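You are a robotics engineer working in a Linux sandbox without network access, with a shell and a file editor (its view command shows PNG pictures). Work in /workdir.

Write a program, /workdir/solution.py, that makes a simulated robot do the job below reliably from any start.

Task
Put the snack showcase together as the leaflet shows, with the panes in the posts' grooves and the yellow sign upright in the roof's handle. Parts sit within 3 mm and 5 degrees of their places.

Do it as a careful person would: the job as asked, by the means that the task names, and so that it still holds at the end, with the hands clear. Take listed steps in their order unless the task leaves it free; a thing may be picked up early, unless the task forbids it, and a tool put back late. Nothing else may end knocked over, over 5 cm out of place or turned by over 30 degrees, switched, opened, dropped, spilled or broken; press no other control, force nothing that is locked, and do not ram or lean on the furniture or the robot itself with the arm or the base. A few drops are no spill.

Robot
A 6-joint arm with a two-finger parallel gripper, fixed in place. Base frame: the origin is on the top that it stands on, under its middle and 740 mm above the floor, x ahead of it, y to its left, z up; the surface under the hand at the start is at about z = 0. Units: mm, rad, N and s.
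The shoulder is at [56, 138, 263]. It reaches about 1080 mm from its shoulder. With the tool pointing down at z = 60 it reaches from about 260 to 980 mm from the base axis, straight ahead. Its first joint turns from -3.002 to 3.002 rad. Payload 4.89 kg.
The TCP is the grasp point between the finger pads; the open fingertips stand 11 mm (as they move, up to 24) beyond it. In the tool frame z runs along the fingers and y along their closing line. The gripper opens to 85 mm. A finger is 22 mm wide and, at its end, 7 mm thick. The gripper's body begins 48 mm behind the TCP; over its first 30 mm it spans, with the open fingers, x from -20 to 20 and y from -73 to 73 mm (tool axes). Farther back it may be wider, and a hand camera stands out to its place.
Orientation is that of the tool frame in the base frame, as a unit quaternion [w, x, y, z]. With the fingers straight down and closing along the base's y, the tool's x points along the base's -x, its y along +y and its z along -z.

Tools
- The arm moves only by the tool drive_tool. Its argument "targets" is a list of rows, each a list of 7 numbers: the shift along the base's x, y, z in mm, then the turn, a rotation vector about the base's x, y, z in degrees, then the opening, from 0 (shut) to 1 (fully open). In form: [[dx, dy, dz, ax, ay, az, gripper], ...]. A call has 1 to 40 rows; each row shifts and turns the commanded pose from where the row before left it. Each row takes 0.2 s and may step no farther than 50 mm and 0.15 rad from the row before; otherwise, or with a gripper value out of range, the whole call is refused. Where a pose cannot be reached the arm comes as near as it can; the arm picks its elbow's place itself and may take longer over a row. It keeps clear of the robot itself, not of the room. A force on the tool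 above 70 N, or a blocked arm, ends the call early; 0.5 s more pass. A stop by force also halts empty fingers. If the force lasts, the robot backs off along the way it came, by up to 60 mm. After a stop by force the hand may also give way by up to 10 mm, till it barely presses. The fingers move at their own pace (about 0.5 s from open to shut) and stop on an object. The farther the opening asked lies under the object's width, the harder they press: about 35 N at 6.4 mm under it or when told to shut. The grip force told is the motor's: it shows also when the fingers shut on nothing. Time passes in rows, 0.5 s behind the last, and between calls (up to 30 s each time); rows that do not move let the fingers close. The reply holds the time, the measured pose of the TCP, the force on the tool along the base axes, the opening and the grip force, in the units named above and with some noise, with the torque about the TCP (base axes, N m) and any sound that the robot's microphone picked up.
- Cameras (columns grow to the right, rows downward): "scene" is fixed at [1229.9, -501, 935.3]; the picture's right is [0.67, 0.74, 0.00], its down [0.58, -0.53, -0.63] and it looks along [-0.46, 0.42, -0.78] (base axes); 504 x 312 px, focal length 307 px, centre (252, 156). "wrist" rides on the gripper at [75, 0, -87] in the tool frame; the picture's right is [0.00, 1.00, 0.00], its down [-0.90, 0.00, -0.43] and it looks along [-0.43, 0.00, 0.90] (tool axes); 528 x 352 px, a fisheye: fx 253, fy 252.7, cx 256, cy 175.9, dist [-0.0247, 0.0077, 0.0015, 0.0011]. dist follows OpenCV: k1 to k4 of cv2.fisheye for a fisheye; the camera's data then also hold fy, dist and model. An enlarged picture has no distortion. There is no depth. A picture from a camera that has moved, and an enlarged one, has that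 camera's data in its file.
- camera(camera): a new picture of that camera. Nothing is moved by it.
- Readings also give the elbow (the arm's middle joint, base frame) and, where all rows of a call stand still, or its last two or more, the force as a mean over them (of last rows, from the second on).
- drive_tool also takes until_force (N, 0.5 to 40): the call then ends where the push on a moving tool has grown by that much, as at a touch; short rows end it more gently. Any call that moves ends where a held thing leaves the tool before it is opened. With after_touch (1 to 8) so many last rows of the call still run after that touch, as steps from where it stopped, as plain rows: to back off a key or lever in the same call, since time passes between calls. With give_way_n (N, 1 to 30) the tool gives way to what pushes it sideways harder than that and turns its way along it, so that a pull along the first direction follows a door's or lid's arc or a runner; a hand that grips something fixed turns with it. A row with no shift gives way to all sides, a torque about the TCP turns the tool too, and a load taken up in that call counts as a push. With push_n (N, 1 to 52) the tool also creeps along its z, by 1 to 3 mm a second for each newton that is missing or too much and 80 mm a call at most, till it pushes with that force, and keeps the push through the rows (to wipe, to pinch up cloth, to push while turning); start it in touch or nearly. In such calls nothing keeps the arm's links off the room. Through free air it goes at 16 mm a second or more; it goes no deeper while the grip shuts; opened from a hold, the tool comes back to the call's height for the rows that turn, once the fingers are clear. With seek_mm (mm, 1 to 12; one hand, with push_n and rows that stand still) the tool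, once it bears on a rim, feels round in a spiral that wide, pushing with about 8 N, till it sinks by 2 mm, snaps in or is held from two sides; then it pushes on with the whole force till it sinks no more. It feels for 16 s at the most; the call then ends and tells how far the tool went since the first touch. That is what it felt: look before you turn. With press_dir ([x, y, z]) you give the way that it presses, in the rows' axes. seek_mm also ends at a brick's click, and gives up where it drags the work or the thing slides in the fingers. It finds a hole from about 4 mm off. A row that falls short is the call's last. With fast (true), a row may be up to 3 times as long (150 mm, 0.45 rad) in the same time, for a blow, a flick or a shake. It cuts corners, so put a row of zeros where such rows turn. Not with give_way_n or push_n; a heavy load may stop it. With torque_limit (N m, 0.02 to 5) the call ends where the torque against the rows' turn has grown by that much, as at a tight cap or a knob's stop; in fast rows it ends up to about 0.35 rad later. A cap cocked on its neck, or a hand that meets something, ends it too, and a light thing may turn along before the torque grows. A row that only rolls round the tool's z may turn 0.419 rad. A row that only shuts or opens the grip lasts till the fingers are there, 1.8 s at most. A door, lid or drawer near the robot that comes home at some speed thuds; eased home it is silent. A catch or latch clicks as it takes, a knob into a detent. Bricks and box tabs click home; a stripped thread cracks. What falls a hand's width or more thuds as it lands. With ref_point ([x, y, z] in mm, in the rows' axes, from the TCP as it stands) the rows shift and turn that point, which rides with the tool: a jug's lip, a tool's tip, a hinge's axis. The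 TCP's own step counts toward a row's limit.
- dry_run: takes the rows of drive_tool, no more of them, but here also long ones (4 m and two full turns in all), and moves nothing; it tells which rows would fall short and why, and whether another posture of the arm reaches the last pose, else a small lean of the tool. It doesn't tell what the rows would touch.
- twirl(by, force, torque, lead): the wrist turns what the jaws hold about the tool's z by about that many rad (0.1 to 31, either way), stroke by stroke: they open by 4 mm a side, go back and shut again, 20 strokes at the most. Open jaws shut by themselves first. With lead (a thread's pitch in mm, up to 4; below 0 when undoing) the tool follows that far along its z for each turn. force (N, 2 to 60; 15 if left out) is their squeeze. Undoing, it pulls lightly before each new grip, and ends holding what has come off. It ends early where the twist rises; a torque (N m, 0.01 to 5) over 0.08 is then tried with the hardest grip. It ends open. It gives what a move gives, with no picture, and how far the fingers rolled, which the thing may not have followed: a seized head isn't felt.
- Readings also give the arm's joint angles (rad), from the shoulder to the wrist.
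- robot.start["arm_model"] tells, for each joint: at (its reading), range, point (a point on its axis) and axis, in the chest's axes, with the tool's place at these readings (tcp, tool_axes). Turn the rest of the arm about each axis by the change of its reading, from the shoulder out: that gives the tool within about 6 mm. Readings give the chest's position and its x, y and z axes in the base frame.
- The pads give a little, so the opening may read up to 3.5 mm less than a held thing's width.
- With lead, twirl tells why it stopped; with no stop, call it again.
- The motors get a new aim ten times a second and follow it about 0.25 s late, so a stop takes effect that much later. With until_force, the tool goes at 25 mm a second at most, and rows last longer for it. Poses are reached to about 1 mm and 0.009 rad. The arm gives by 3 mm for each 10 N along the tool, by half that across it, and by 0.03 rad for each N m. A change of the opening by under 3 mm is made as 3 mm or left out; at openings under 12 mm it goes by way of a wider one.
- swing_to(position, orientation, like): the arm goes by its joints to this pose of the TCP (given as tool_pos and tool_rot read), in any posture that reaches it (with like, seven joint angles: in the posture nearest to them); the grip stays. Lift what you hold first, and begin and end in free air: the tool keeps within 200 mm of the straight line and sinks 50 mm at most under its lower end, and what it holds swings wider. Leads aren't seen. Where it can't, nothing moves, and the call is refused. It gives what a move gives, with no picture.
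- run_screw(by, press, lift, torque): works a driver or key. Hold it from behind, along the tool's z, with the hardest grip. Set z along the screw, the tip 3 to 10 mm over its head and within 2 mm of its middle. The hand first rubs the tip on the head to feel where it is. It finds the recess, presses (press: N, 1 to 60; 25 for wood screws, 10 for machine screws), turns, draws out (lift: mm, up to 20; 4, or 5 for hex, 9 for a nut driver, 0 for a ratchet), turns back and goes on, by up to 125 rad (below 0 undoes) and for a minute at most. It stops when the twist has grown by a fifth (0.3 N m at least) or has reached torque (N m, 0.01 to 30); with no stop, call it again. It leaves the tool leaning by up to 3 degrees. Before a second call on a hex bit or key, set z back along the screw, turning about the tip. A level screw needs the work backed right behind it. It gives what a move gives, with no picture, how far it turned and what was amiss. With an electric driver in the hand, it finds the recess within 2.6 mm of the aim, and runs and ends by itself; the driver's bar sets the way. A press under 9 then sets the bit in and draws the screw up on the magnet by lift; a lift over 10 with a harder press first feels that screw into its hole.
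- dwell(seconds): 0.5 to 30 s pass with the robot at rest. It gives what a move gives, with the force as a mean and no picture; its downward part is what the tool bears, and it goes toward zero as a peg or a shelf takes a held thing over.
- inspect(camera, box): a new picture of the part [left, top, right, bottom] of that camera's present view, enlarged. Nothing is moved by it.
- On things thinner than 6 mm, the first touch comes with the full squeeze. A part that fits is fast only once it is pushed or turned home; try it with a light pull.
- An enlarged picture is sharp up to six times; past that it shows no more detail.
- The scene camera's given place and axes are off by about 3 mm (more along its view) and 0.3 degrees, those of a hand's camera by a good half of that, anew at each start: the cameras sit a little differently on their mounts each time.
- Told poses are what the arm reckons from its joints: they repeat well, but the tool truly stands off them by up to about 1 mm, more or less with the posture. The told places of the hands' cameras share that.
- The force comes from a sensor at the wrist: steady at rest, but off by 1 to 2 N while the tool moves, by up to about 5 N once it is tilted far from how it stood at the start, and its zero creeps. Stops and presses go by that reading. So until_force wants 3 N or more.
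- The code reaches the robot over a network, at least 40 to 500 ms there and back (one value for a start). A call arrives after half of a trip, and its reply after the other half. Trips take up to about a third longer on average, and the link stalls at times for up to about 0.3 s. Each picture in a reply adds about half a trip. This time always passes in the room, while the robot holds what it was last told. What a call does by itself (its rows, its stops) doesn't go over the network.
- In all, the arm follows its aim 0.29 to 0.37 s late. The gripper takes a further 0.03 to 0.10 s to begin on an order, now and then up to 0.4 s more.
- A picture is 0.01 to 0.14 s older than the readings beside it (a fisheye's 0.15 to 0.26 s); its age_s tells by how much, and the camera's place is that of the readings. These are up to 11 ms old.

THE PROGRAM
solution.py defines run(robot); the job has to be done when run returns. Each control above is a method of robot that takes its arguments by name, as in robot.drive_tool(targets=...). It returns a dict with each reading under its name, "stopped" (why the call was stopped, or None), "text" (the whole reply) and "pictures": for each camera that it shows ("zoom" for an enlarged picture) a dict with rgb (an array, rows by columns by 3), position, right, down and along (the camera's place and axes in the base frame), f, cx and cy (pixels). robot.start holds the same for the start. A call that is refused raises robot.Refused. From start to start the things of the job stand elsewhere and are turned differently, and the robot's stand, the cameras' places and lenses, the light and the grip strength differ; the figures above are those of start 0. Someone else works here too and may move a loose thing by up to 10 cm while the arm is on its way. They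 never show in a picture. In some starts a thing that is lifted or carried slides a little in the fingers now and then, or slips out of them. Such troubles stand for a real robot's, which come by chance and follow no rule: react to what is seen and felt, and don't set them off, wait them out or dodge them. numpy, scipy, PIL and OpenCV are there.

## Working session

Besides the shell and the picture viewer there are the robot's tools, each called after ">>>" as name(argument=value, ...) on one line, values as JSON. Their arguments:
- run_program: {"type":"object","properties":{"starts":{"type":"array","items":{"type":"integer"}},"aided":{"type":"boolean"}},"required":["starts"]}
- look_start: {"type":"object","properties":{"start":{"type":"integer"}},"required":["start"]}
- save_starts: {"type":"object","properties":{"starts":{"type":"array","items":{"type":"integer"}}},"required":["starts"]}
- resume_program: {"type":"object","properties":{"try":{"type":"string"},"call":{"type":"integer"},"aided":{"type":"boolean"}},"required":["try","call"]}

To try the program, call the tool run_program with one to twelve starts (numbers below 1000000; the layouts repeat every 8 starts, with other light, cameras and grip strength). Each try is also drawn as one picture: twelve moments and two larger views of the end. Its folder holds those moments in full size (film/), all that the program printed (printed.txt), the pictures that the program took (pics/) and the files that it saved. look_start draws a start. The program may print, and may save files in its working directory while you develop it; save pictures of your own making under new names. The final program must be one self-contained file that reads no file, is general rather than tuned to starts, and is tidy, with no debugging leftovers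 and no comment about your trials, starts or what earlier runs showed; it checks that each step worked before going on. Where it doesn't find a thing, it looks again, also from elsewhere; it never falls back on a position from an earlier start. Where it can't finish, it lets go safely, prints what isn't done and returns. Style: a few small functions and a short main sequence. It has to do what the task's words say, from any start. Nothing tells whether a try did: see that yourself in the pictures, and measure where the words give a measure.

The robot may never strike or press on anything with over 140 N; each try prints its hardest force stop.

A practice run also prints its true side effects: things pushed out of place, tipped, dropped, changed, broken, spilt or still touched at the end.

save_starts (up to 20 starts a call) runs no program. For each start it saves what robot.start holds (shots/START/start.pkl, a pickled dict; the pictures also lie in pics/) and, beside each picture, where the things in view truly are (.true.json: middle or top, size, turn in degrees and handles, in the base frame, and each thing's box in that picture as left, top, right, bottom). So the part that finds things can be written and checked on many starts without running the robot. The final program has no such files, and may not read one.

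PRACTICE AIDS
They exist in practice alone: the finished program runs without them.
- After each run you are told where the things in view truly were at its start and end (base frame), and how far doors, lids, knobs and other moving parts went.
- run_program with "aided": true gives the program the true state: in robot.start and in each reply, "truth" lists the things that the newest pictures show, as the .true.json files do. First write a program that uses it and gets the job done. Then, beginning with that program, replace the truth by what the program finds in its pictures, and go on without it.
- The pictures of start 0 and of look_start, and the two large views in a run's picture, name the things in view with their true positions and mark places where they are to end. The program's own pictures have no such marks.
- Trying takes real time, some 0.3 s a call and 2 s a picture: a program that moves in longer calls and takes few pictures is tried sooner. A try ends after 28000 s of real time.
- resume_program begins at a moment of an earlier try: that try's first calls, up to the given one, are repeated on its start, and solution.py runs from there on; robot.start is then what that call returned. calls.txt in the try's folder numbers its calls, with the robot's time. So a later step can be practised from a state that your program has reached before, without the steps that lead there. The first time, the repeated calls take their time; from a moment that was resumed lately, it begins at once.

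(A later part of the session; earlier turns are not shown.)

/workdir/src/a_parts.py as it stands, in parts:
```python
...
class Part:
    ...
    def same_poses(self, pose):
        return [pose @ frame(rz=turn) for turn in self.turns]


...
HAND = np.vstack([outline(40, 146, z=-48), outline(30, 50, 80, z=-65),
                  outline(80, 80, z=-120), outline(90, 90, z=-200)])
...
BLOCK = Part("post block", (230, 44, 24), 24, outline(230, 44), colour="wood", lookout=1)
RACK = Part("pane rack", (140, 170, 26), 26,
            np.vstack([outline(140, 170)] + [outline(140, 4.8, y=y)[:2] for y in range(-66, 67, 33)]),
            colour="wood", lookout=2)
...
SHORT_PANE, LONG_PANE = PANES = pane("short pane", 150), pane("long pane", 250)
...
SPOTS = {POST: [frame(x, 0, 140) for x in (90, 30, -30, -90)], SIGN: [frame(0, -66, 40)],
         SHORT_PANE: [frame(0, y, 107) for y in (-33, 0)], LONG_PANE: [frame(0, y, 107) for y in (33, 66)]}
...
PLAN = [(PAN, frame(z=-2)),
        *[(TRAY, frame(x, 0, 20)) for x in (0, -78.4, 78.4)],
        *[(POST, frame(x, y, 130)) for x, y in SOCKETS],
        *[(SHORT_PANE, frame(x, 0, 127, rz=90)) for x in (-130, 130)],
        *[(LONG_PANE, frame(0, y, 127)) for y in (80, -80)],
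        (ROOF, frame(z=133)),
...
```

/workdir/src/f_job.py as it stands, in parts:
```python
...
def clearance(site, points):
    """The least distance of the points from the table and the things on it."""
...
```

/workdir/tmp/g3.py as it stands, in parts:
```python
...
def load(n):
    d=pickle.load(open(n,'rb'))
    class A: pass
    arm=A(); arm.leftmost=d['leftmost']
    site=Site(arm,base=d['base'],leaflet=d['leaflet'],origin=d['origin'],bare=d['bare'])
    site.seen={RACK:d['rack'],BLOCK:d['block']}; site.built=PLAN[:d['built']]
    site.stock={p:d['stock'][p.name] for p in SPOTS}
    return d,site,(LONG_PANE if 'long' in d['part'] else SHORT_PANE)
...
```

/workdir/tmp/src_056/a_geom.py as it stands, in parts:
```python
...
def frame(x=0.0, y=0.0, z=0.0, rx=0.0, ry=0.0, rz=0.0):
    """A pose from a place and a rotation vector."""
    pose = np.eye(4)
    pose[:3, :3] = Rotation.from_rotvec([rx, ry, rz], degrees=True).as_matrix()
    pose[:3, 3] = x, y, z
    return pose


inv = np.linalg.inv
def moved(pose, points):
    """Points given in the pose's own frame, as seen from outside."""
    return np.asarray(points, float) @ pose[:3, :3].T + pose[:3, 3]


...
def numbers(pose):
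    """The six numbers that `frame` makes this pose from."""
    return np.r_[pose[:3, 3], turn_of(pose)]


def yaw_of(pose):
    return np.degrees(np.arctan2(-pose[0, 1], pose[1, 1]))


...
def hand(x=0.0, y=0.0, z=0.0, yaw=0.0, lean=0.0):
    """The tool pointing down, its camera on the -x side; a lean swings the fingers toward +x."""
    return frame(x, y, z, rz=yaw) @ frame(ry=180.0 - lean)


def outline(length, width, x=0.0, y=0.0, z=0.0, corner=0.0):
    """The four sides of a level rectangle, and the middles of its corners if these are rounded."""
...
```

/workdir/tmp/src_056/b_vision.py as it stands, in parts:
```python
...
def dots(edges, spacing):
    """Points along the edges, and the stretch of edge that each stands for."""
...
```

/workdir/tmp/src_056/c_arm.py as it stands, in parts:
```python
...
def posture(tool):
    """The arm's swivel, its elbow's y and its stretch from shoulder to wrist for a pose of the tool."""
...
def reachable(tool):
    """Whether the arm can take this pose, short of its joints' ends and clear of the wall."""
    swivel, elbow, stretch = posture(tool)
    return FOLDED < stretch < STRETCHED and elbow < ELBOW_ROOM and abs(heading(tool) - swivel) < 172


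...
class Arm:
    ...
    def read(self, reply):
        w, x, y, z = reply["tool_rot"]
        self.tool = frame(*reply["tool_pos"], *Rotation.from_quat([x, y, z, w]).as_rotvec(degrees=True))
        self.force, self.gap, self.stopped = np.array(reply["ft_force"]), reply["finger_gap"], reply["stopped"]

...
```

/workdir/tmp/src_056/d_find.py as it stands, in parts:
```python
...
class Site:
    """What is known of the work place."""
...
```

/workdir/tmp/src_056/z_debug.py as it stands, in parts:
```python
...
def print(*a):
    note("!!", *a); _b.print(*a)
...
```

```bash
cd /workdir && cat src/d_find.py src/e_hunt.py src/z_debug.py; cat tmp/pdrop.py; cat build.sh
```

```text
# ---------------------------------------------------------------- finding things

LOOKOUTS = [in_reach(hand(x, y, z, lean=lean)) for y in (-100, -260, 40)
            for x, z, lean in ((400, 430, -15), (640, 430, 0), (860, 400, 10))]


@dataclass
class Site:
    """What is known of the work place."""
    arm: Arm
    base: np.ndarray = None
    leaflet: float = 130.0                       # the y up to which the hand has room in front of the leaflet
    origin: np.ndarray = None                    # where the latest part was taken from
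    bare: np.ndarray = None                      # a spot on the table that has been cleared
    failed: list = field(default_factory=list)   # poses of the tool in which a grasp came to nothing
    seen: dict = field(default_factory=dict)     # where things were last measured
    built: list = field(default_factory=list)    # the parts that are in, with their places
    stock: dict = field(default_factory=lambda: {part: list(spots) for part, spots in SPOTS.items()})


def box_of(part, pose, margin=1):
    """A box (pose, low, high) round the part."""
    return pose, part.corners.min(0) - margin, part.corners.max(0) + margin


def covers(site):
    """Boxes round the parts that can hide the base."""
    arm = site.arm
    boxes = [box_of(part, site.base @ place) for part, place in site.built if part in (TRAY, POST)]
    return boxes + ([box_of(arm.held, arm.tool @ arm.hold)] if arm.held else [])


def face(arm, pose, distance, yaw, lean=0.0, slant=14.0):
    """Brings the camera to where it sees the pose's origin clear of the fingers."""
    tool = hand(yaw=yaw, lean=lean)
    ray = (tool @ frame(ry=-slant))[:3, 2]
    tool = frame(*(pose[:3, 3] - distance * ray - moved(tool, CAMERA[:3, 3]))) @ tool
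    tool[1, 3] = min(tool[1, 3], arm.leftmost)
    travel(arm, overhead(arm, tool, arm.skyline))


def levelled(pose, height):
    return frame(*pose[:2, 3], height, rz=yaw_of(pose))


def measure(arm, edges, pose, spans, slack=(0, 0, 1.5, 0.3, 0.3, 0), **options):
    """Fits the edges in an enlarged picture from where the hand is."""
    view = arm.look(moved(pose, edges), margin=12 + spans[0])
    return fit([view], edges, pose, spans, slack, **options)


def look_over(site, part, pose):
    """Measures a thing from above, leaning out from the robot's foot where it lies close to that."""
    lean, slant = (-20, 22) if pose[0, 3] < 430 else (0, 14)
    aside = 110 if part is BLOCK else 240 if site.arm.held is ROOF else 0    # to see past the posts or the roof
    face(site.arm, pose @ frame(y=-aside), 150 + 0.65 * max(part.size[:2]), yaw_of(pose), lean, slant)
    if part is not BASE:
        return measure(site.arm, part.edges, pose, (20, 20, 0, 0, 0, 7))
    # A wide search can take a pane's top for the base's edge, so a narrow one is made too.
    return best_fit(measure(site.arm, part.edges, pose, spans, boxes=covers(site))
                    for spans in ((6, 6, 0, 0, 0, 2), (20, 20, 0, 0, 0, 7)))


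def candidates(view, part):
    """Rough poses of the part in a view: the clear ones from near to far, then the doubtful ones."""
    found = []
    for score, pose in spot(view, part):
        if part is RACK:
            pose = max((pose @ frame(rz=turn) for turn in (0, 90, -90, 180)), key=lambda p: sign_colour(view, p))
        try:
            score += fit([view], part.edges[:4], pose, (16, 16, 0, 0, 0, 6))[1]
        except Trouble:
            continue
        if score > 1.2:
            found.append((np.hypot(*pose[:2, 3]) if score > 1.45 else 1e4 / score, pose))
    return [pose for _, pose in sorted(found, key=lambda pair: pair[0])]


def sign_colour(view, rack):
    """How yellow it is where the sign would stand in this rack."""
    points = moved(rack, [(x, y, 30) for x in range(-50, 51, 10) for y in range(-90, -40, 2)])
    _, green, blue = np.log(view.sample(view.project(points))).T
    return np.percentile(green - blue, 90)


def sightings(site, part):
    """Rough poses of a thing: where it was last seen, then from one lookout after another."""
    if part in site.seen:
        yield site.seen[part]
    for tool in [LOOKOUTS[part.lookout]] + LOOKOUTS:
        travel(site.arm, tool)
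        yield from candidates(site.arm.look(), part)[:3]


def find(site, part):
    """The measured pose of a thing that stands on the table."""
    for rough in sightings(site, part):
        try:
            pose, support = look_over(site, part, rough)
        except Trouble:
            continue
        if support > (0.55 if part is RACK else 0.7):
            site.seen[part] = levelled(pose, part.rests)
            return site.seen[part]
    raise Trouble(f"no {part.name} is to be seen")


def see_post(site, part, guess):
    """A post is measured from just above its top."""
    travel(site.arm, frame(*guess[:3, 3], rz=(yaw_of(guess) + 45) % 90 - 45) @ hand(z=45))
    guess = frame(*guess[:3, 3], rz=yaw_of(site.arm.tool))
    pose, support = measure(site.arm, part.close_edges, guess, (14, 10, 0, 0, 0, 3), (0, 0, 1, 1, 1, 0),
                            spacing=part.spacing, boxes=[box_of(BASE, site.base)])
    return levelled(pose, guess[2, 3]), support


def see_pane(site, part, guess):
    """A pane may lean a little in its slot. Its ends are too faint to be measured."""
    height = part.size[2]
    for aside in (-70, -35, 60):
        face(site.arm, guess @ frame(y=aside), 180, yaw_of(guess), 10)
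        pose, support = measure(site.arm, part.edges, guess, (0, 9, 0, 0, 0, 0), (0, 0, 1, 2, 0.3, 0.3))
        if support > 0.75:
            break
    across = (inv(guess) @ pose)[1, 3]
    return guess @ frame(z=-height, rx=-np.degrees(across / height)) @ frame(z=height), support


def see_sign(site, part, guess):
    """The sign may lean in its slot and be shifted along it. One view alone can take the slot for its top."""
    top, views = frame(z=part.size[2]), []
    for aside in (-70, 60):
        face(site.arm, guess @ frame(y=aside), 200, yaw_of(guess), 10)
        views.append(site.arm.look(moved(guess, outline(230, 30))))
    foot, support = best_fit(fit(views, moved(top, part.edges), guess @ inv(top) @ frame(along), (8, 0.5, 0, 7, 0, 0),
                                 (0, 0.5, 1, 1, 0.3, 0.3)) for along in range(-60, 61, 15))
    return foot @ top, support


def views_of(arm, pose, distance, edges):
    """Pictures of the edges from three sides."""
    views, yaw = [], (yaw_of(pose) + 90) % 180 - 90
    for x, y in ((0.1, -0.35), (-0.3, 0), (0.1, 0.35)):
        aim = frame(*pose[:3, 3], rz=yaw) @ frame(x * distance, y * distance)
        face(arm, aim, distance, yaw, -20 * (aim[0, 3] < 430), 8)
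        views.append(arm.look(moved(pose, edges)))
    return views


def survey(site, part, guess):
    """Measures a part's whole pose."""
    views = views_of(site.arm, guess, 140 + 0.65 * max(part.size[:2]), part.edges)
    return fit(views, part.edges, guess, (5, 5, 4, 2, 3, 2), 1.0)


def see(site, part, guess):
    """The measured pose of a part that stands about as guessed, or None if it is not there."""
    way = {POST: see_post, SHORT_PANE: see_pane, LONG_PANE: see_pane, SIGN: see_sign}.get(part, survey)
    pose, support = way(site, part, guess)
    note("see", part.name, numbers(inv(guess) @ pose), support)
    return pose if support > (0.8 if part is SIGN else 0.68) else None


def locate(site, part):
    """The pose of the next part of this kind, on the table or in its holder."""
    if part not in HOLDERS:
        return find(site, part)
    holder, spots = find(site, HOLDERS[part]), site.stock[part]
    for _ in range(len(spots)):
        pose = see(site, part, holder @ spots[0])
        if pose is not None:
            return pose
        spots.append(spots.pop(0))
    raise Trouble(f"no {part.name} is to be seen")


def base_stayed(site):
    """Tells from above the next place whether the base is still where it was."""
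    pose, support = fit([site.arm.look()], BASE.edges, site.base, (5, 5, 0, 0, 0, 2), (0, 0, 1, 0, 0, 0),
                        boxes=covers(site))
    note("base", numbers(inv(site.base) @ pose), support)
    return support > 0.55 and apart(levelled(pose, BASE.rests), site.base) < 2.2


def follow_base(site):
    """Measures the base anew; the earlier, finer measurement stays unless the base has been pushed."""
    pose, support = look_over(site, BASE, site.base)
    pose = levelled(pose, BASE.rests)
    note("follow", numbers(inv(site.base) @ pose), support)
    if support > 0.88 and np.abs(moved(pose, BASE.corners) - moved(site.base, BASE.corners)).max() > 1.3:
        site.base = site.seen[BASE] = pose


def calibrate_wrist(arm, base):
    """Finds how the camera sits on its mount, from the fingers and from the base seen from three sides."""
    sights = []
    for yaw in (90, 0, -90):
        face(arm, base, 360 if yaw == 0 else 300, yaw_of(base) + yaw)
        view = arm.look(moved(base, BASE.edges))
        pose, support = fit([view], BASE.edges, base, (9, 9, 7, 0, 0, 2))
        if support < 0.7:
            raise Trouble("the base is no longer where it was")
        sights.append((view, BASE.edges, pose))
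    face(arm, base, 290, yaw_of(base) - 90, slant=30)
    view = arm.look(moved(arm.tool, FINGERS * (1, 0.95, 1) + (12, 0, 0)))
    view.hidden = []
    sights.append((view, FINGERS, fit([view], FINGERS, view.tool, (4, 4, 7, 0, 0, 0), 0.5, spacing=1.5)[0]))
    probes = [Probe(view, edges, pose, np.zeros(6), spacing=5 if edges is BASE.edges else 0.8)
              for view, edges, pose in sights]
    peaks = [probe.peaks(1.5) for probe in probes]

    def misfit(x):
        parts = [x[:3] / 4, x[3:6] / 0.4, x[9:11] / 0.1, [x[8] / 0.2]]
        for probe, (offsets, found) in zip(probes, peaks):
            probe.view.camera = probe.view.tool @ CAMERA @ frame(*x[:6])
            pose = probe.view.tool if probe is probes[-1] else base @ frame(*x[6:])
            parts.append((probe.offsets(pose) - offsets)[found] * (0.5 if probe is probes[-1] else 1))
        return np.concatenate(parts)

    best = least_squares(misfit, np.zeros(12), loss="soft_l1", f_scale=0.3).x
    arm.mount = frame(*best[:6])
    return levelled(base @ frame(*best[6:]), BASE.rests)


# ---------------------------------------------------------------- hunting for a part that has fallen

HUNTING_GROUNDS = [frame(x, y) for y in (-230, 20) for x in (340, 600, 860)]


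def pixel_at(image, pixels, *layer):
    column, row = np.moveaxis((pixels + 0.5).clip(0, np.array(image.shape[:-3:-1]) - 1).astype(int), -1, 0)
    return image[(*layer, row, column)]


def edge_gauge(view):
    """A measure of how far the points of a rim lie from sharp edges that run its way."""
    (dx, dy), soft = ([cv2.Sobel(cv2.GaussianBlur(view.image, (0, 0), blur), cv2.CV_32F, *order)
                       for order in ((1, 0), (0, 1))] for blur in (0.6, 3.0))
    edges = cv2.Canny(dx.astype(np.int16), dy.astype(np.int16), 20, 45, L2gradient=True) > 0
    edges &= np.hypot(dx, dy).max(-1) > 1.7 * np.hypot(*soft).max(-1)
    slope = np.take_along_axis(np.arctan2(dy, dx), np.hypot(dx, dy).argmax(-1)[..., None], -1)[..., 0]
    maps = [cv2.distanceTransform(np.uint8(~edges | (np.abs(np.cos(slope - k * np.pi / 8)) > 0.3)), cv2.DIST_L2, 3)
            for k in range(8)]
    maps = np.pad(maps, ((0, 0), (1, 1), (1, 1)), constant_values=5)

    def misfit(pixels, run, reach):
        direction = np.round(np.arctan2(run[..., 1], run[..., 0]) / (np.pi / 8)).astype(int) % 8
        return pixel_at(maps, pixels + 1, direction).clip(0, reach)

    return misfit


def tint_gauge(view):
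    """A measure that is least where the inside of a rim is greener than its outside, and more like glass."""
    r, g, b = np.moveaxis(2 * np.log(cv2.GaussianBlur(view.image, (0, 0), 0.8)), -1, 0)
    table = b - r > np.percentile(b - r, 60)
    red, blue = (colour - g - np.median((colour - g)[table]) for colour in (r, b))
    tints = (0.6, 20 * red + 13.3 * blue), (0.4, 5 * np.log(np.hypot(red - 0.06, blue + 0.34) + 0.08))

    def misfit(pixels, run, reach):
        inward = run[..., ::-1] * (1, -1) / (np.linalg.norm(run, axis=-1, keepdims=True) + 1e-9)
        inward *= reach * np.sign(np.sum(inward * (pixels.mean((1, 2), keepdims=True) - pixels), -1))[:, :, :1, None]
        return sum(weight * (pixel_at(tint, pixels + inward) - pixel_at(tint, pixels - inward)).clip(-1, 1)
                   for weight, tint in tints)

    return misfit


def placed(points, guesses):
    """The points as each guess (place, yaw and two tilts) puts them."""
    turns = Rotation.from_euler("ZYX", guesses[:, 3:], degrees=True).as_matrix()
    return points @ turns.transpose(0, 2, 1) + guesses[:, None, :3]


def likely_poses(views, gauge, edges, guesses, possible=lambda guesses: guesses):
    """The guesses nudged to where a rim fits all views, with their misfits; the best first."""
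    dice, gauges = np.random.default_rng(0), [(view, gauge(view)) for view in views]
    rim = np.linspace(*edges.transpose(1, 0, 2), 11, axis=1)[:, 1::2]

    def misfits(tries, reach):
        points = placed(rim.reshape(-1, 3), tries).reshape(-1, *rim.shape)
        sights = ((view.project(points), misfit) for view, misfit in gauges)
        return np.mean([misfit(at, at[:, :, -1:] - at[:, :, :1], reach).mean((1, 2)) for at, misfit in sights], 0)

    guesses = possible(guesses)
    guesses = guesses[np.argsort(misfits(guesses, 14))[:400]]
    for spread in np.geomspace(8, 0.3, 14):
        nudges = dice.normal(0, spread, (30, *guesses.shape)) * (dice.random((30, *guesses.shape)) < 0.5)
        tries = possible(np.vstack([guesses, *(guesses + nudges)]))
        costs = misfits(tries, 2 + spread).reshape(-1, len(guesses))
        guesses, costs = tries[costs.argmin(0) * len(guesses) + np.arange(len(guesses))], costs.min(0)
    for cost, (*place, yaw, pitch, roll) in zip(np.sort(costs), guesses[np.argsort(costs)]):
        yield frame(*place, rz=yaw) @ frame(ry=pitch) @ frame(rx=roll), cost


def scatter(centre, spans, count):
    """Guesses (place, yaw and two tilts) strewn round the centre."""
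    return np.random.default_rng(0).uniform(-1, 1, (count, 6)) * spans + (*centre[:3, 3], yaw_of(centre), 0, 0)


def matches(views, part, centre, spans, parted):
    """Up to six fitted poses of the part that lie `parted` (x, y, z) from each other, each with its support."""
    found, guesses = [], scatter(centre, (*spans, 35, 35), 120000)
    guesses[::2, 4:] = 0
    guesses[:, 2] = guesses[:, 2].clip(part.rests)
    for guess, _ in likely_poses(views, edge_gauge, part.edges[:4], guesses):
        new = all(np.any(np.abs(guess - other)[:3, 3] > parted) for other in found)
        if new and len(found) < 6 and guess[2, 3] > part.rests - 5:
            found.append(guess)
            with suppress(Trouble):
                yield fit(views, part.edges, guess, (1, 1, 1, 1, 1, 1), 2.0)


def crispness(views, part, pose):
    """The share of the edges that stand out sharply, as a rim does and the sheen inside it does not."""
    profiles = np.vstack([Probe(view, part.edges, pose, np.zeros(6)).contrast for view in views])
    return np.mean(profiles[:, 14:-14].max(1) > 3 * np.median(profiles, 1))


def strays(site, part, centre):
    """Measured poses of the parts of this kind that lie round the centre."""
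    centre, (length, width) = frame(*centre[:2, 3], part.rests + 35), part.size[:2]
    far = views_of(site.arm, centre, 400, outline(420, 380))
    for rough, support in matches(far, part, centre, (180, 160, 55, 90), (25, 25, 200)):
        note("rough", numbers(rough), support)
        if support > 0.65:
            rough = levelled(rough, rough[2, 3] + 15)
            near = views_of(site.arm, rough, 140 + 0.65 * max(length, width), outline(length + 40, width + 40))
            for pose, support in matches(near, part, rough, (20, 20, 35, 10), (10, 10, 10)):
                note("hunt", part.name, numbers(pose), support, crispness(near, part, pose))
                if support > 0.65 and crispness(near, part, pose) > 0.68:
                    yield levelled(pose, part.rests) if pose[2, 3] < part.rests + 4.5 else pose


def post_from(arm, lying):
    """A lying post's own frame; its foot is the darker end."""
    view = arm.look(moved(lying, LYING_POST.edges))

    def brightness(pose):
        return view.sample(view.project(moved(pose, [(x, y, 0) for x in range(55, 76, 4) for y in (-7, 7)]))).mean()

    return max(lying, lying @ frame(rz=180), key=brightness) @ POST_IN_LYING


def back_in_holder(site, part):
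    """The pose of the part if it has dropped straight back."""
    return levelled(site.origin @ frame(z=-part.size[2]), part.rests)


def in_slot(site, part, pose):
    """The pose of a pane, measured finer if it stands in a slot of the rack."""
    along, across, _ = moved(inv(site.seen[RACK]) @ pose, (0, 0, -part.size[2]))
    slot = 33 * np.round(across / 33)
    if tilt_of(pose) > 9 or abs(across - slot) > 7 or abs(slot) > 66:
        return pose
    upright_there = site.seen[RACK] @ frame(along, slot, part.rests - RACK.rests)
    pose = see(site, part, upright_there)
    return upright_there if pose is None else pose


def pane_poses(site, part, views, centre):
    """Poses of a pane's middle in which it rests on the table, on the rack or in a slot, and fits the views."""
    rim, rack = outline(*part.size[::2])[..., [0, 2, 1]], site.seen[RACK]
    points = np.linspace(*rim.transpose(1, 0, 2), 12).reshape(-1, 3)

    def resting(guesses):
        x, y, z = np.moveaxis(moved(inv(rack), placed(points, guesses)), -1, 0)
        slotted = (np.abs(guesses[:, 5:]) < 6) & (np.abs(y - 33 * np.round(y / 33)) < 5)
        floor = np.where((np.abs(x) < 70) & (np.abs(y) < 85), -20 * slotted, -RACK.rests)
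        sunk = (floor - z).max(1)
        return guesses + np.outer(np.clip(0, sunk - 6, sunk + 2), np.eye(6)[2])

    others = [rack @ spot for kind in PANES for spot in site.stock[kind]]
    others += [site.base @ place for kind, place in site.built if kind in PANES]
    guesses = np.vstack([scatter(centre, (150, 150, 0, 25, 20, 90), 50000),
                         scatter(centre, (70, 60, 0, 3, 3, 22), 20000)])
    for pose, misfit in likely_poses(views, tint_gauge, rim, guesses, resting):
        if all(np.abs(moved(inv(other) @ pose, rim)[..., 1]).max() > 17 for other in others):
            yield pose, misfit


def fallen_pane(site, part):
    """The pose of a pane that stands, leans or lies about the place that it was taken from; or None."""
    centre, views = levelled(site.origin @ frame(z=-part.size[2] / 2), 55), []
    with suppress(Trouble):
        find(site, RACK)
    for aside, lean in ((-260, 15), (-110, 15), (110, 15), (40, 38), (-60, 33)):
        face(site.arm, centre @ frame(y=aside), 380, yaw_of(centre), lean, 10)
        views.append(site.arm.look(moved(centre, outline(440, 380))))
    note("views", _dump(site, part, views, f"fallen{_t[1]}.pkl"))
    pose, misfit = next(pane_poses(site, part, views, centre), (None, 0))
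    if misfit > -0.55:    # among other panes its tint hardly shows, but its top edge does
        return see(site, part, back_in_holder(site, part))
    note("fallen", numbers(pose), misfit)
    return in_slot(site, part, pose @ frame(rx=180 * (pose[2, 2] < 0)) @ frame(z=part.size[2] / 2))


def hunt(site, part, *centres):
    """The pose of a part that lies astray, sought round these centres and then all over the table; or None."""
    if part in SHEETS:
        return fallen_pane(site, part) if part in PANES and site.origin is not None else None
    known = [site.base @ place for built, place in site.built if built is part]
    for centre in [*centres, *HUNTING_GROUNDS]:
        for pose in strays(site, LYING_POST if part is POST else part, centre):
            if all(apart(pose, other) > 12 for other in known):
                return post_from(site.arm, pose) if part is POST else pose
    return None




# ---- development only
import builtins as _b, pickle as _pickle
np.set_printoptions(precision=2, suppress=True, linewidth=200)
_n = [0]; _t = [0, 0]
def note(*a):
    with open("log.txt", "a") as f: _b.print(f"[{_t[1]}:{_t[0]:.0f}]", *[round(float(x), 2) if isinstance(x, (float, np.floating)) else x for x in a], file=f)
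def print(*a):
    note("!!", *a); _b.print(*a)
def debug_plan(site): return PLAN[len(site.built):]
def debug_trouble(site, part, trouble):
    arm = site.arm
    note("   at", numbers(arm.tool)[:3], "gap", arm.gap, "F", arm.force, str(arm.stopped)[:90])
    arm.look(); arm.robot.camera(camera="scene")
_read = Arm.read
def _logged(self, reply):
    _read(self, reply); _t[0] = reply["t"]
    if self.stopped and "changed by as much" not in self.stopped or "thud" in reply.get("text", "") or (self.held and self.gap < 1): note("   reply:", reply["text"][:600].replace("\n", " | "))
Arm.read = _logged
_Arm_init = Arm.__init__
class _Count:
    def __init__(self, robot): self._r = robot; self.start = robot.start; self.Refused = robot.Refused
    def __getattr__(self, name):
        def call(**k):
            _t[1] += 1
            return getattr(self._r, name)(**k)
        return call
Arm.__init__ = lambda self, robot: _Arm_init(self, _Count(robot))
_fit = fit
def fit(views, edges, pose, spans, *a, **k):
    out = _fit(views, edges, pose, spans, *a, **k)
    if "dist" not in views[0].lens:
        _n[0] += 1
        note(f"  fit{_n[0]} n={len(edges)}", out[0][:3, 3], round(yaw_of(out[0]), 2), "d", numbers(inv(pose) @ out[0]), f"sup {out[1]:.2f}")
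        v = views[0]
        im = cv2.resize(np.ascontiguousarray(v.lens["rgb"][:, :, ::-1]), None, fx=1.5, fy=1.5, interpolation=cv2.INTER_CUBIC)
        P = moved(out[0], dots(edges, k.get("spacing", 5.0))[0]); P = P[v.shows(P, k.get("boxes", ()))]
        for u in v.project(P):
            cv2.circle(im, tuple(int(round(c * 16)) for c in ((u + .5) * 1.5 - .5)), 16, (255, 0, 255), -1, cv2.LINE_AA, 4)
        cv2.imwrite(f"fit{_n[0]:03d}.jpg", im, [cv2.IMWRITE_JPEG_QUALITY, 80])
    return out
def _dump(site, part, views, name):
    r = site.arm.robot.camera(camera="wrist")
    T = r.get("truth") or []
    T = T["things"] if isinstance(T, dict) else T
    T = [t for t in T if "pane" in t["name"] or "sign" in t["name"]]
    _pickle.dump(dict(views=[(v.lens, site.arm.gap) for v in views], mount=site.arm.mount, rack=site.seen[RACK], block=site.seen[BLOCK], base=site.base,
                      part=part.name, built=len(site.built), origin=site.origin, truth=T, leftmost=site.arm.leftmost, leaflet=site.leaflet, bare=site.bare,
                      stock={p.name: s for p, s in site.stock.items()}, wide=r["pictures"]["wrist"], call=_t[1]), open(name, "wb"))

# ---- practice only: let go of each pane once on its way up
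import os as _os
_rng = np.random.default_rng(int.from_bytes(_os.urandom(4), "little"))
_done = set()
_carry = carry
def carry(site, tool):
    arm = site.arm
    if arm.held in PANES and not arm.loose and len(site.built) not in _done:
        _done.add(len(site.built))
        k = int(_rng.integers(1, 4)); j = _rng.normal(0, 0.7, 2)
        rows = [[float(j[0]), float(j[1]), 30 if i < 5 else 0, 0, 0, 0, 0 if i < k else 0.15] for i in range(6)]
        arm.read(arm.robot.drive_tool(targets=rows))
        note("DROP", len(site.built), arm.held.name, k)
        arm.grip(0)
    _carry(site, tool)
#!/bin/bash
cd /workdir
if [ "$1" = final ]; then python3 strip.py; else
for f in a_geom a_parts b_vision c_arm d_find e_hunt f_job z_debug; do cat src/$f.py; echo; echo; done > solution.py
[ -n "$2" ] && cat $2 >> solution.py; fi
python3 -m py_compile solution.py
```

View /workdir/runs/061_start7/film.png

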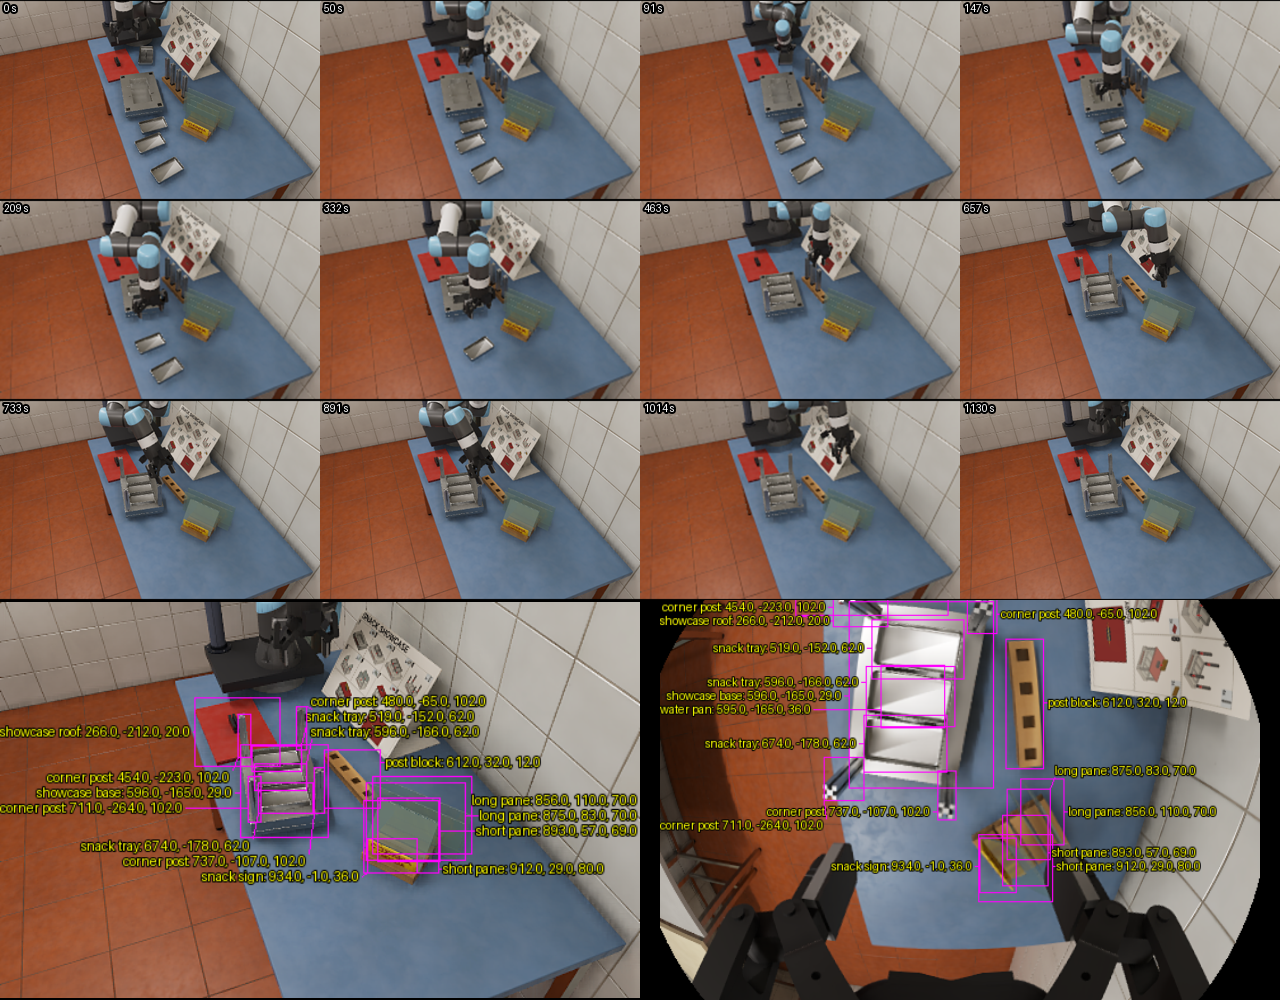

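```bash
cd /workdir && cat tmp/one.py | head -40; cat > tmp/chk7.py <<'EOF'
import pickle, numpy as np, sys, types
src="".join(open(f"src/{f}.py").read()+"\n\n" for f in "a_geom a_parts b_vision c_arm d_find e_hunt f_job".split())
g={"note":lambda *a:None}
exec(src,g); globals().update(g)
np.set_printoptions(precision=1,suppress=True,linewidth=200)
D=pickle.load(open("runs/061_start7/fallen341.pkl","rb"))
arm=types.SimpleNamespace(leftmost=D["leftmost"])
site=Site(arm); site.base=D["base"]; site.leaflet=D["leaflet"]; site.seen={RACK:D["rack"],BLOCK:D["block"]}; site.built=PLAN[:D["built"]]
site.stock={p:D["stock"][p.name] for p in SPOTS}
part=SHORT_PANE
pose=frame(913.63,30.8,75.82,-33.47,-12.37,33.4)@frame(z=63.5)
print("rack",numbers(D["rack"]), "rel", numbers(inv(D["rack"])@pose), D["truth"][:2])
end, steep = part.size[0] / 2 - 10, abs(pose[2, 1]) < 0.6
print(steep, pose[2,1])
holds = [(0, 0), (0, 15), (0, 40), (0, -20), (end / 2, 0), (-end / 2, 0), (-end / 2, 40), (end, 0), (end, 40)]
holds += [(-end, lean) for lean in (0, 30, 60, 80)]
for same,(x,lean),slant in product(part.same_poses(pose),holds,(0,-22,22)):
    grasp,gap=hand(x,z=-5-0.07*abs(lean),lean=lean),part.gap+.36*abs(slant)
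    tool=same@grasp@frame(0,0,13,rx=slant)@frame(z=-13)
    tips=moved(tool,outline(22,gap+14,z=9)).reshape(-1,3)
    print(round(yaw_of(same)),x,lean,slant,"room %.1f"%clearance(site,tips),"hand %.1f"%clearance(site,moved(tool,dots(HAND,15)[0])),reachable(tool),reachable(tool@frame(z=-32)),reachable(tool@frame(z=-67)),np.array(posture(tool)))
EOF
python3 tmp/chk7.py
```

```text
def debug_plan(site): return PLAN[len(site.built):len(site.built)+1]
rack [895.3  53.7  26.    0.    0.   35.3] rel [  0.3   7.3 101.7 -35.1  -1.6  -0.7] [{'name': 'short pane', 'centre': [912.0, 29.0, 80.0], 'size': [150.0, 4.0, 127.0], 'yaw': 35.0, 'tilt': 33, 'foot_top_z': [26.0, 134.0]}, {'name': 'short pane', 'centre': [893.0, 57.0, 69.0], 'size': [150.0, 4.0, 127.0], 'yaw': 35.0, 'tilt': 4, 'foot_top_z': [6.0, 133.0]}]
True -0.5750514882846767
34 0 0 0 room 3.5 hand 3.1 True True True [  2.6 137.9 662.6]
34 0 0 -22 room 8.3 hand 23.0 True True True [ -2.8 137.8 698.7]
34 0 0 22 room 2.0 hand 0.0 True True True [  7.2 136.9 657.6]
34 0 15 0 room 1.5 hand 0.0 True True True [ -0.5 138.  617.5]
34 0 15 -22 room 6.1 hand 17.1 True True True [ -5.8 137.3 652.5]
34 0 15 22 room 0.7 hand 0.0 True True True [  4.5 137.6 625. ]
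34 0 40 0 room 0.0 hand 0.0 True True True [ -7.4 136.8 573.4]
34 0 40 -22 room 2.9 hand 0.9 True True True [-12.1 134.9 602.9]
34 0 40 22 room 0.0 hand 0.0 True True True [ -1.6 137.9 594.4]
34 0 -20 0 room 0.8 hand 0.0 True True True [  5.1 137.4 738.5]
34 0 -20 -22 room 5.4 hand 16.4 True True True [ -0.2 138.  773.2]
34 0 -20 22 room 0.2 hand 0.0 True True True [  9.2 136.2 712.9]
34 32.5 0 0 room 3.3 hand 4.1 True True True [  3.9 137.7 692.9]
34 32.5 0 -22 room 8.2 hand 23.9 True True True [ -1.4 138.  727.8]
34 32.5 0 22 room 2.1 hand 0.0 True True True [  8.3 136.6 687.7]
34 -32.5 0 0 room 3.6 hand 2.1 True True True [  1.2 138.  632.6]
34 -32.5 0 -22 room 8.4 hand 22.1 True True True [ -4.3 137.6 670. ]
34 -32.5 0 22 room 1.8 hand 0.0 True True True [  5.9 137.3 627.8]
34 -32.5 40 0 room 0.0 hand 0.0 True True True [ -9.5 136.1 545.1]
34 -32.5 40 -22 room 3.1 hand 0.0 True True True [-14.2 133.8 575.8]
34 -32.5 40 22 room 0.0 hand 0.0 True True True [ -3.5 137.7 565.8]
34 65.0 0 0 room 3.2 hand 5.1 True True True [  5.  137.5 723.3]
34 65.0 0 -22 room 8.0 hand 24.8 True True True [ -0.1 138.  757.1]
34 65.0 0 22 room 2.2 hand 0.0 True True True [  9.4 136.2 717.9]
34 65.0 40 0 room 0.0 hand 0.0 True True True [ -3.7 137.7 631. ]
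34 65.0 40 -22 room 2.7 hand 0.0 True True True [ -8.4 136.5 658.5]
34 65.0 40 22 room 0.0 hand 0.0 True True True [  1.7 137.9 652.6]
34 -65.0 0 0 room 3.7 hand 1.1 True True True [ -0.3 138.  602.8]
34 -65.0 0 -22 room 8.4 hand 21.3 True True True [ -5.9 137.3 641.5]
34 -65.0 0 22 room 1.7 hand 0.0 True True True [  4.6 137.6 598.1]
34 -65.0 30 0 room 0.1 hand 0.0 True True True [ -8.4 136.5 527.8]
34 -65.0 30 -22 room 4.4 hand 5.0 True True True [-13.5 134.2 563. ]
34 -65.0 30 22 room 0.0 hand 0.0 True True True [ -2.6 137.9 543.8]
34 -65.0 60 0 room 0.0 hand 0.0 True True True [-18.3 131.  527.5]
34 -65.0 60 -22 room 1.3 hand 0.0 True True True [-21.8 128.1 545. ]
34 -65.0 60 22 room 0.0 hand 0.0 True True True [-11.9 135.  552.6]
34 -65.0 80 0 room 0.0 hand 0.0 True True True [-23.3 126.8 588.5]
34 -65.0 80 -22 room 0.1 hand 0.0 True True True [-25.7 124.3 574.5]
34 -65.0 80 22 room 1.0 hand 0.0 True True True [-17.  132.  607.2]
-146 0 0 0 room 3.5 hand 3.1 True True True [  2.6 137.9 662.6]
-146 0 0 -22 room 2.0 hand 0.0 True True True [  7.2 136.9 657.6]
-146 0 0 22 room 8.3 hand 23.0 True True True [ -2.8 137.8 698.7]
-146 0 15 0 room 1.4 hand 0.0 True True True [  4.7 137.5 718. ]
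-146 0 15 -22 room 0.6 hand 0.0 True True True [  8.8 136.4 697.5]
-146 0 15 22 room 6.1 hand 19.0 True True True [ -0.7 138.  753.6]
-146 0 40 0 room 0.0 hand 0.0 False False False [  6.1 137.2 828.9]
-146 0 40 -22 room 0.0 hand 0.0 True False False [  9.8 136.  797.1]
-146 0 40 22 room 2.9 hand 4.0 False False False [  1.1 138.  855. ]
-146 0 -20 0 room 0.9 hand 0.0 True True True [ -1.7 137.9 605.1]
-146 0 -20 -22 room 0.2 hand 0.0 True True True [  3.5 137.7 616. ]
-146 0 -20 22 room 5.4 hand 13.9 True True True [ -7.  137.  639.4]
-146 32.5 0 0 room 3.6 hand 2.1 True True True [  1.2 138.  632.6]
-146 32.5 0 -22 room 1.8 hand 0.0 True True True [  5.9 137.3 627.8]
-146 32.5 0 22 room 8.4 hand 22.1 True True True [ -4.3 137.6 670. ]
-146 -32.5 0 0 room 3.3 hand 4.1 True True True [  3.9 137.7 692.9]
-146 -32.5 0 -22 room 2.1 hand 0.0 True True True [  8.3 136.6 687.7]
-146 -32.5 0 22 room 8.2 hand 23.9 True True True [ -1.4 138.  727.8]
-146 -32.5 40 0 room 0.0 hand 0.0 False False False [  7.  137.  860.4]
-146 -32.5 40 -22 room 0.0 hand 0.0 False False False [ 10.6 135.6 829.9]
-146 -32.5 40 22 room 2.8 hand 5.0 False False False [  2.2 137.9 885. ]
-146 65.0 0 0 room 3.7 hand 1.1 True True True [ -0.3 138.  602.8]
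-146 65.0 0 -22 room 1.7 hand 0.0 True True True [  4.6 137.6 598.1]
-146 65.0 0 22 room 8.4 hand 21.3 True True True [ -5.9 137.3 641.5]
-146 65.0 40 0 room 0.0 hand 0.0 True True True [  4.  137.7 766.1]
-146 65.0 40 -22 room 0.0 hand 0.0 True True True [  7.8 136.7 731.4]
-146 65.0 40 22 room 3.1 hand 0.0 True False False [ -1.3 138.  795.6]
-146 -65.0 0 0 room 3.2 hand 5.1 True True True [  5.  137.5 723.3]
-146 -65.0 0 -22 room 2.2 hand 0.0 True True True [  9.4 136.2 717.9]
-146 -65.0 0 22 room 8.0 hand 24.8 True True True [ -0.1 138.  757.1]
-146 -65.0 30 0 room 0.0 hand 0.0 False False False [  7.7 136.7 844.8]
-146 -65.0 30 -22 room 0.0 hand 0.0 False False False [ 11.4 135.3 814. ]
-146 -65.0 30 22 room 3.8 hand 11.9 False False False [  2.8 137.8 873.5]
-146 -65.0 60 0 room 0.0 hand 0.0 False False False [  7.5 136.8 986.9]
-146 -65.0 60 -22 room 0.0 hand 0.0 False False False [ 10.8 135.6 970.5]
-146 -65.0 60 22 room 0.8 hand 0.0 False False False [  3.  137.8 995.7]
-146 -65.0 80 0 room 0.0 hand 0.0 False False False [   6.1  137.2 1068. ]
-146 -65.0 80 -22 room 0.7 hand 0.0 False False False [   9.3  136.2 1056.8]
-146 -65.0 80 22 room 0.0 hand 3.1 False False False [   1.9  137.9 1064.8]
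```

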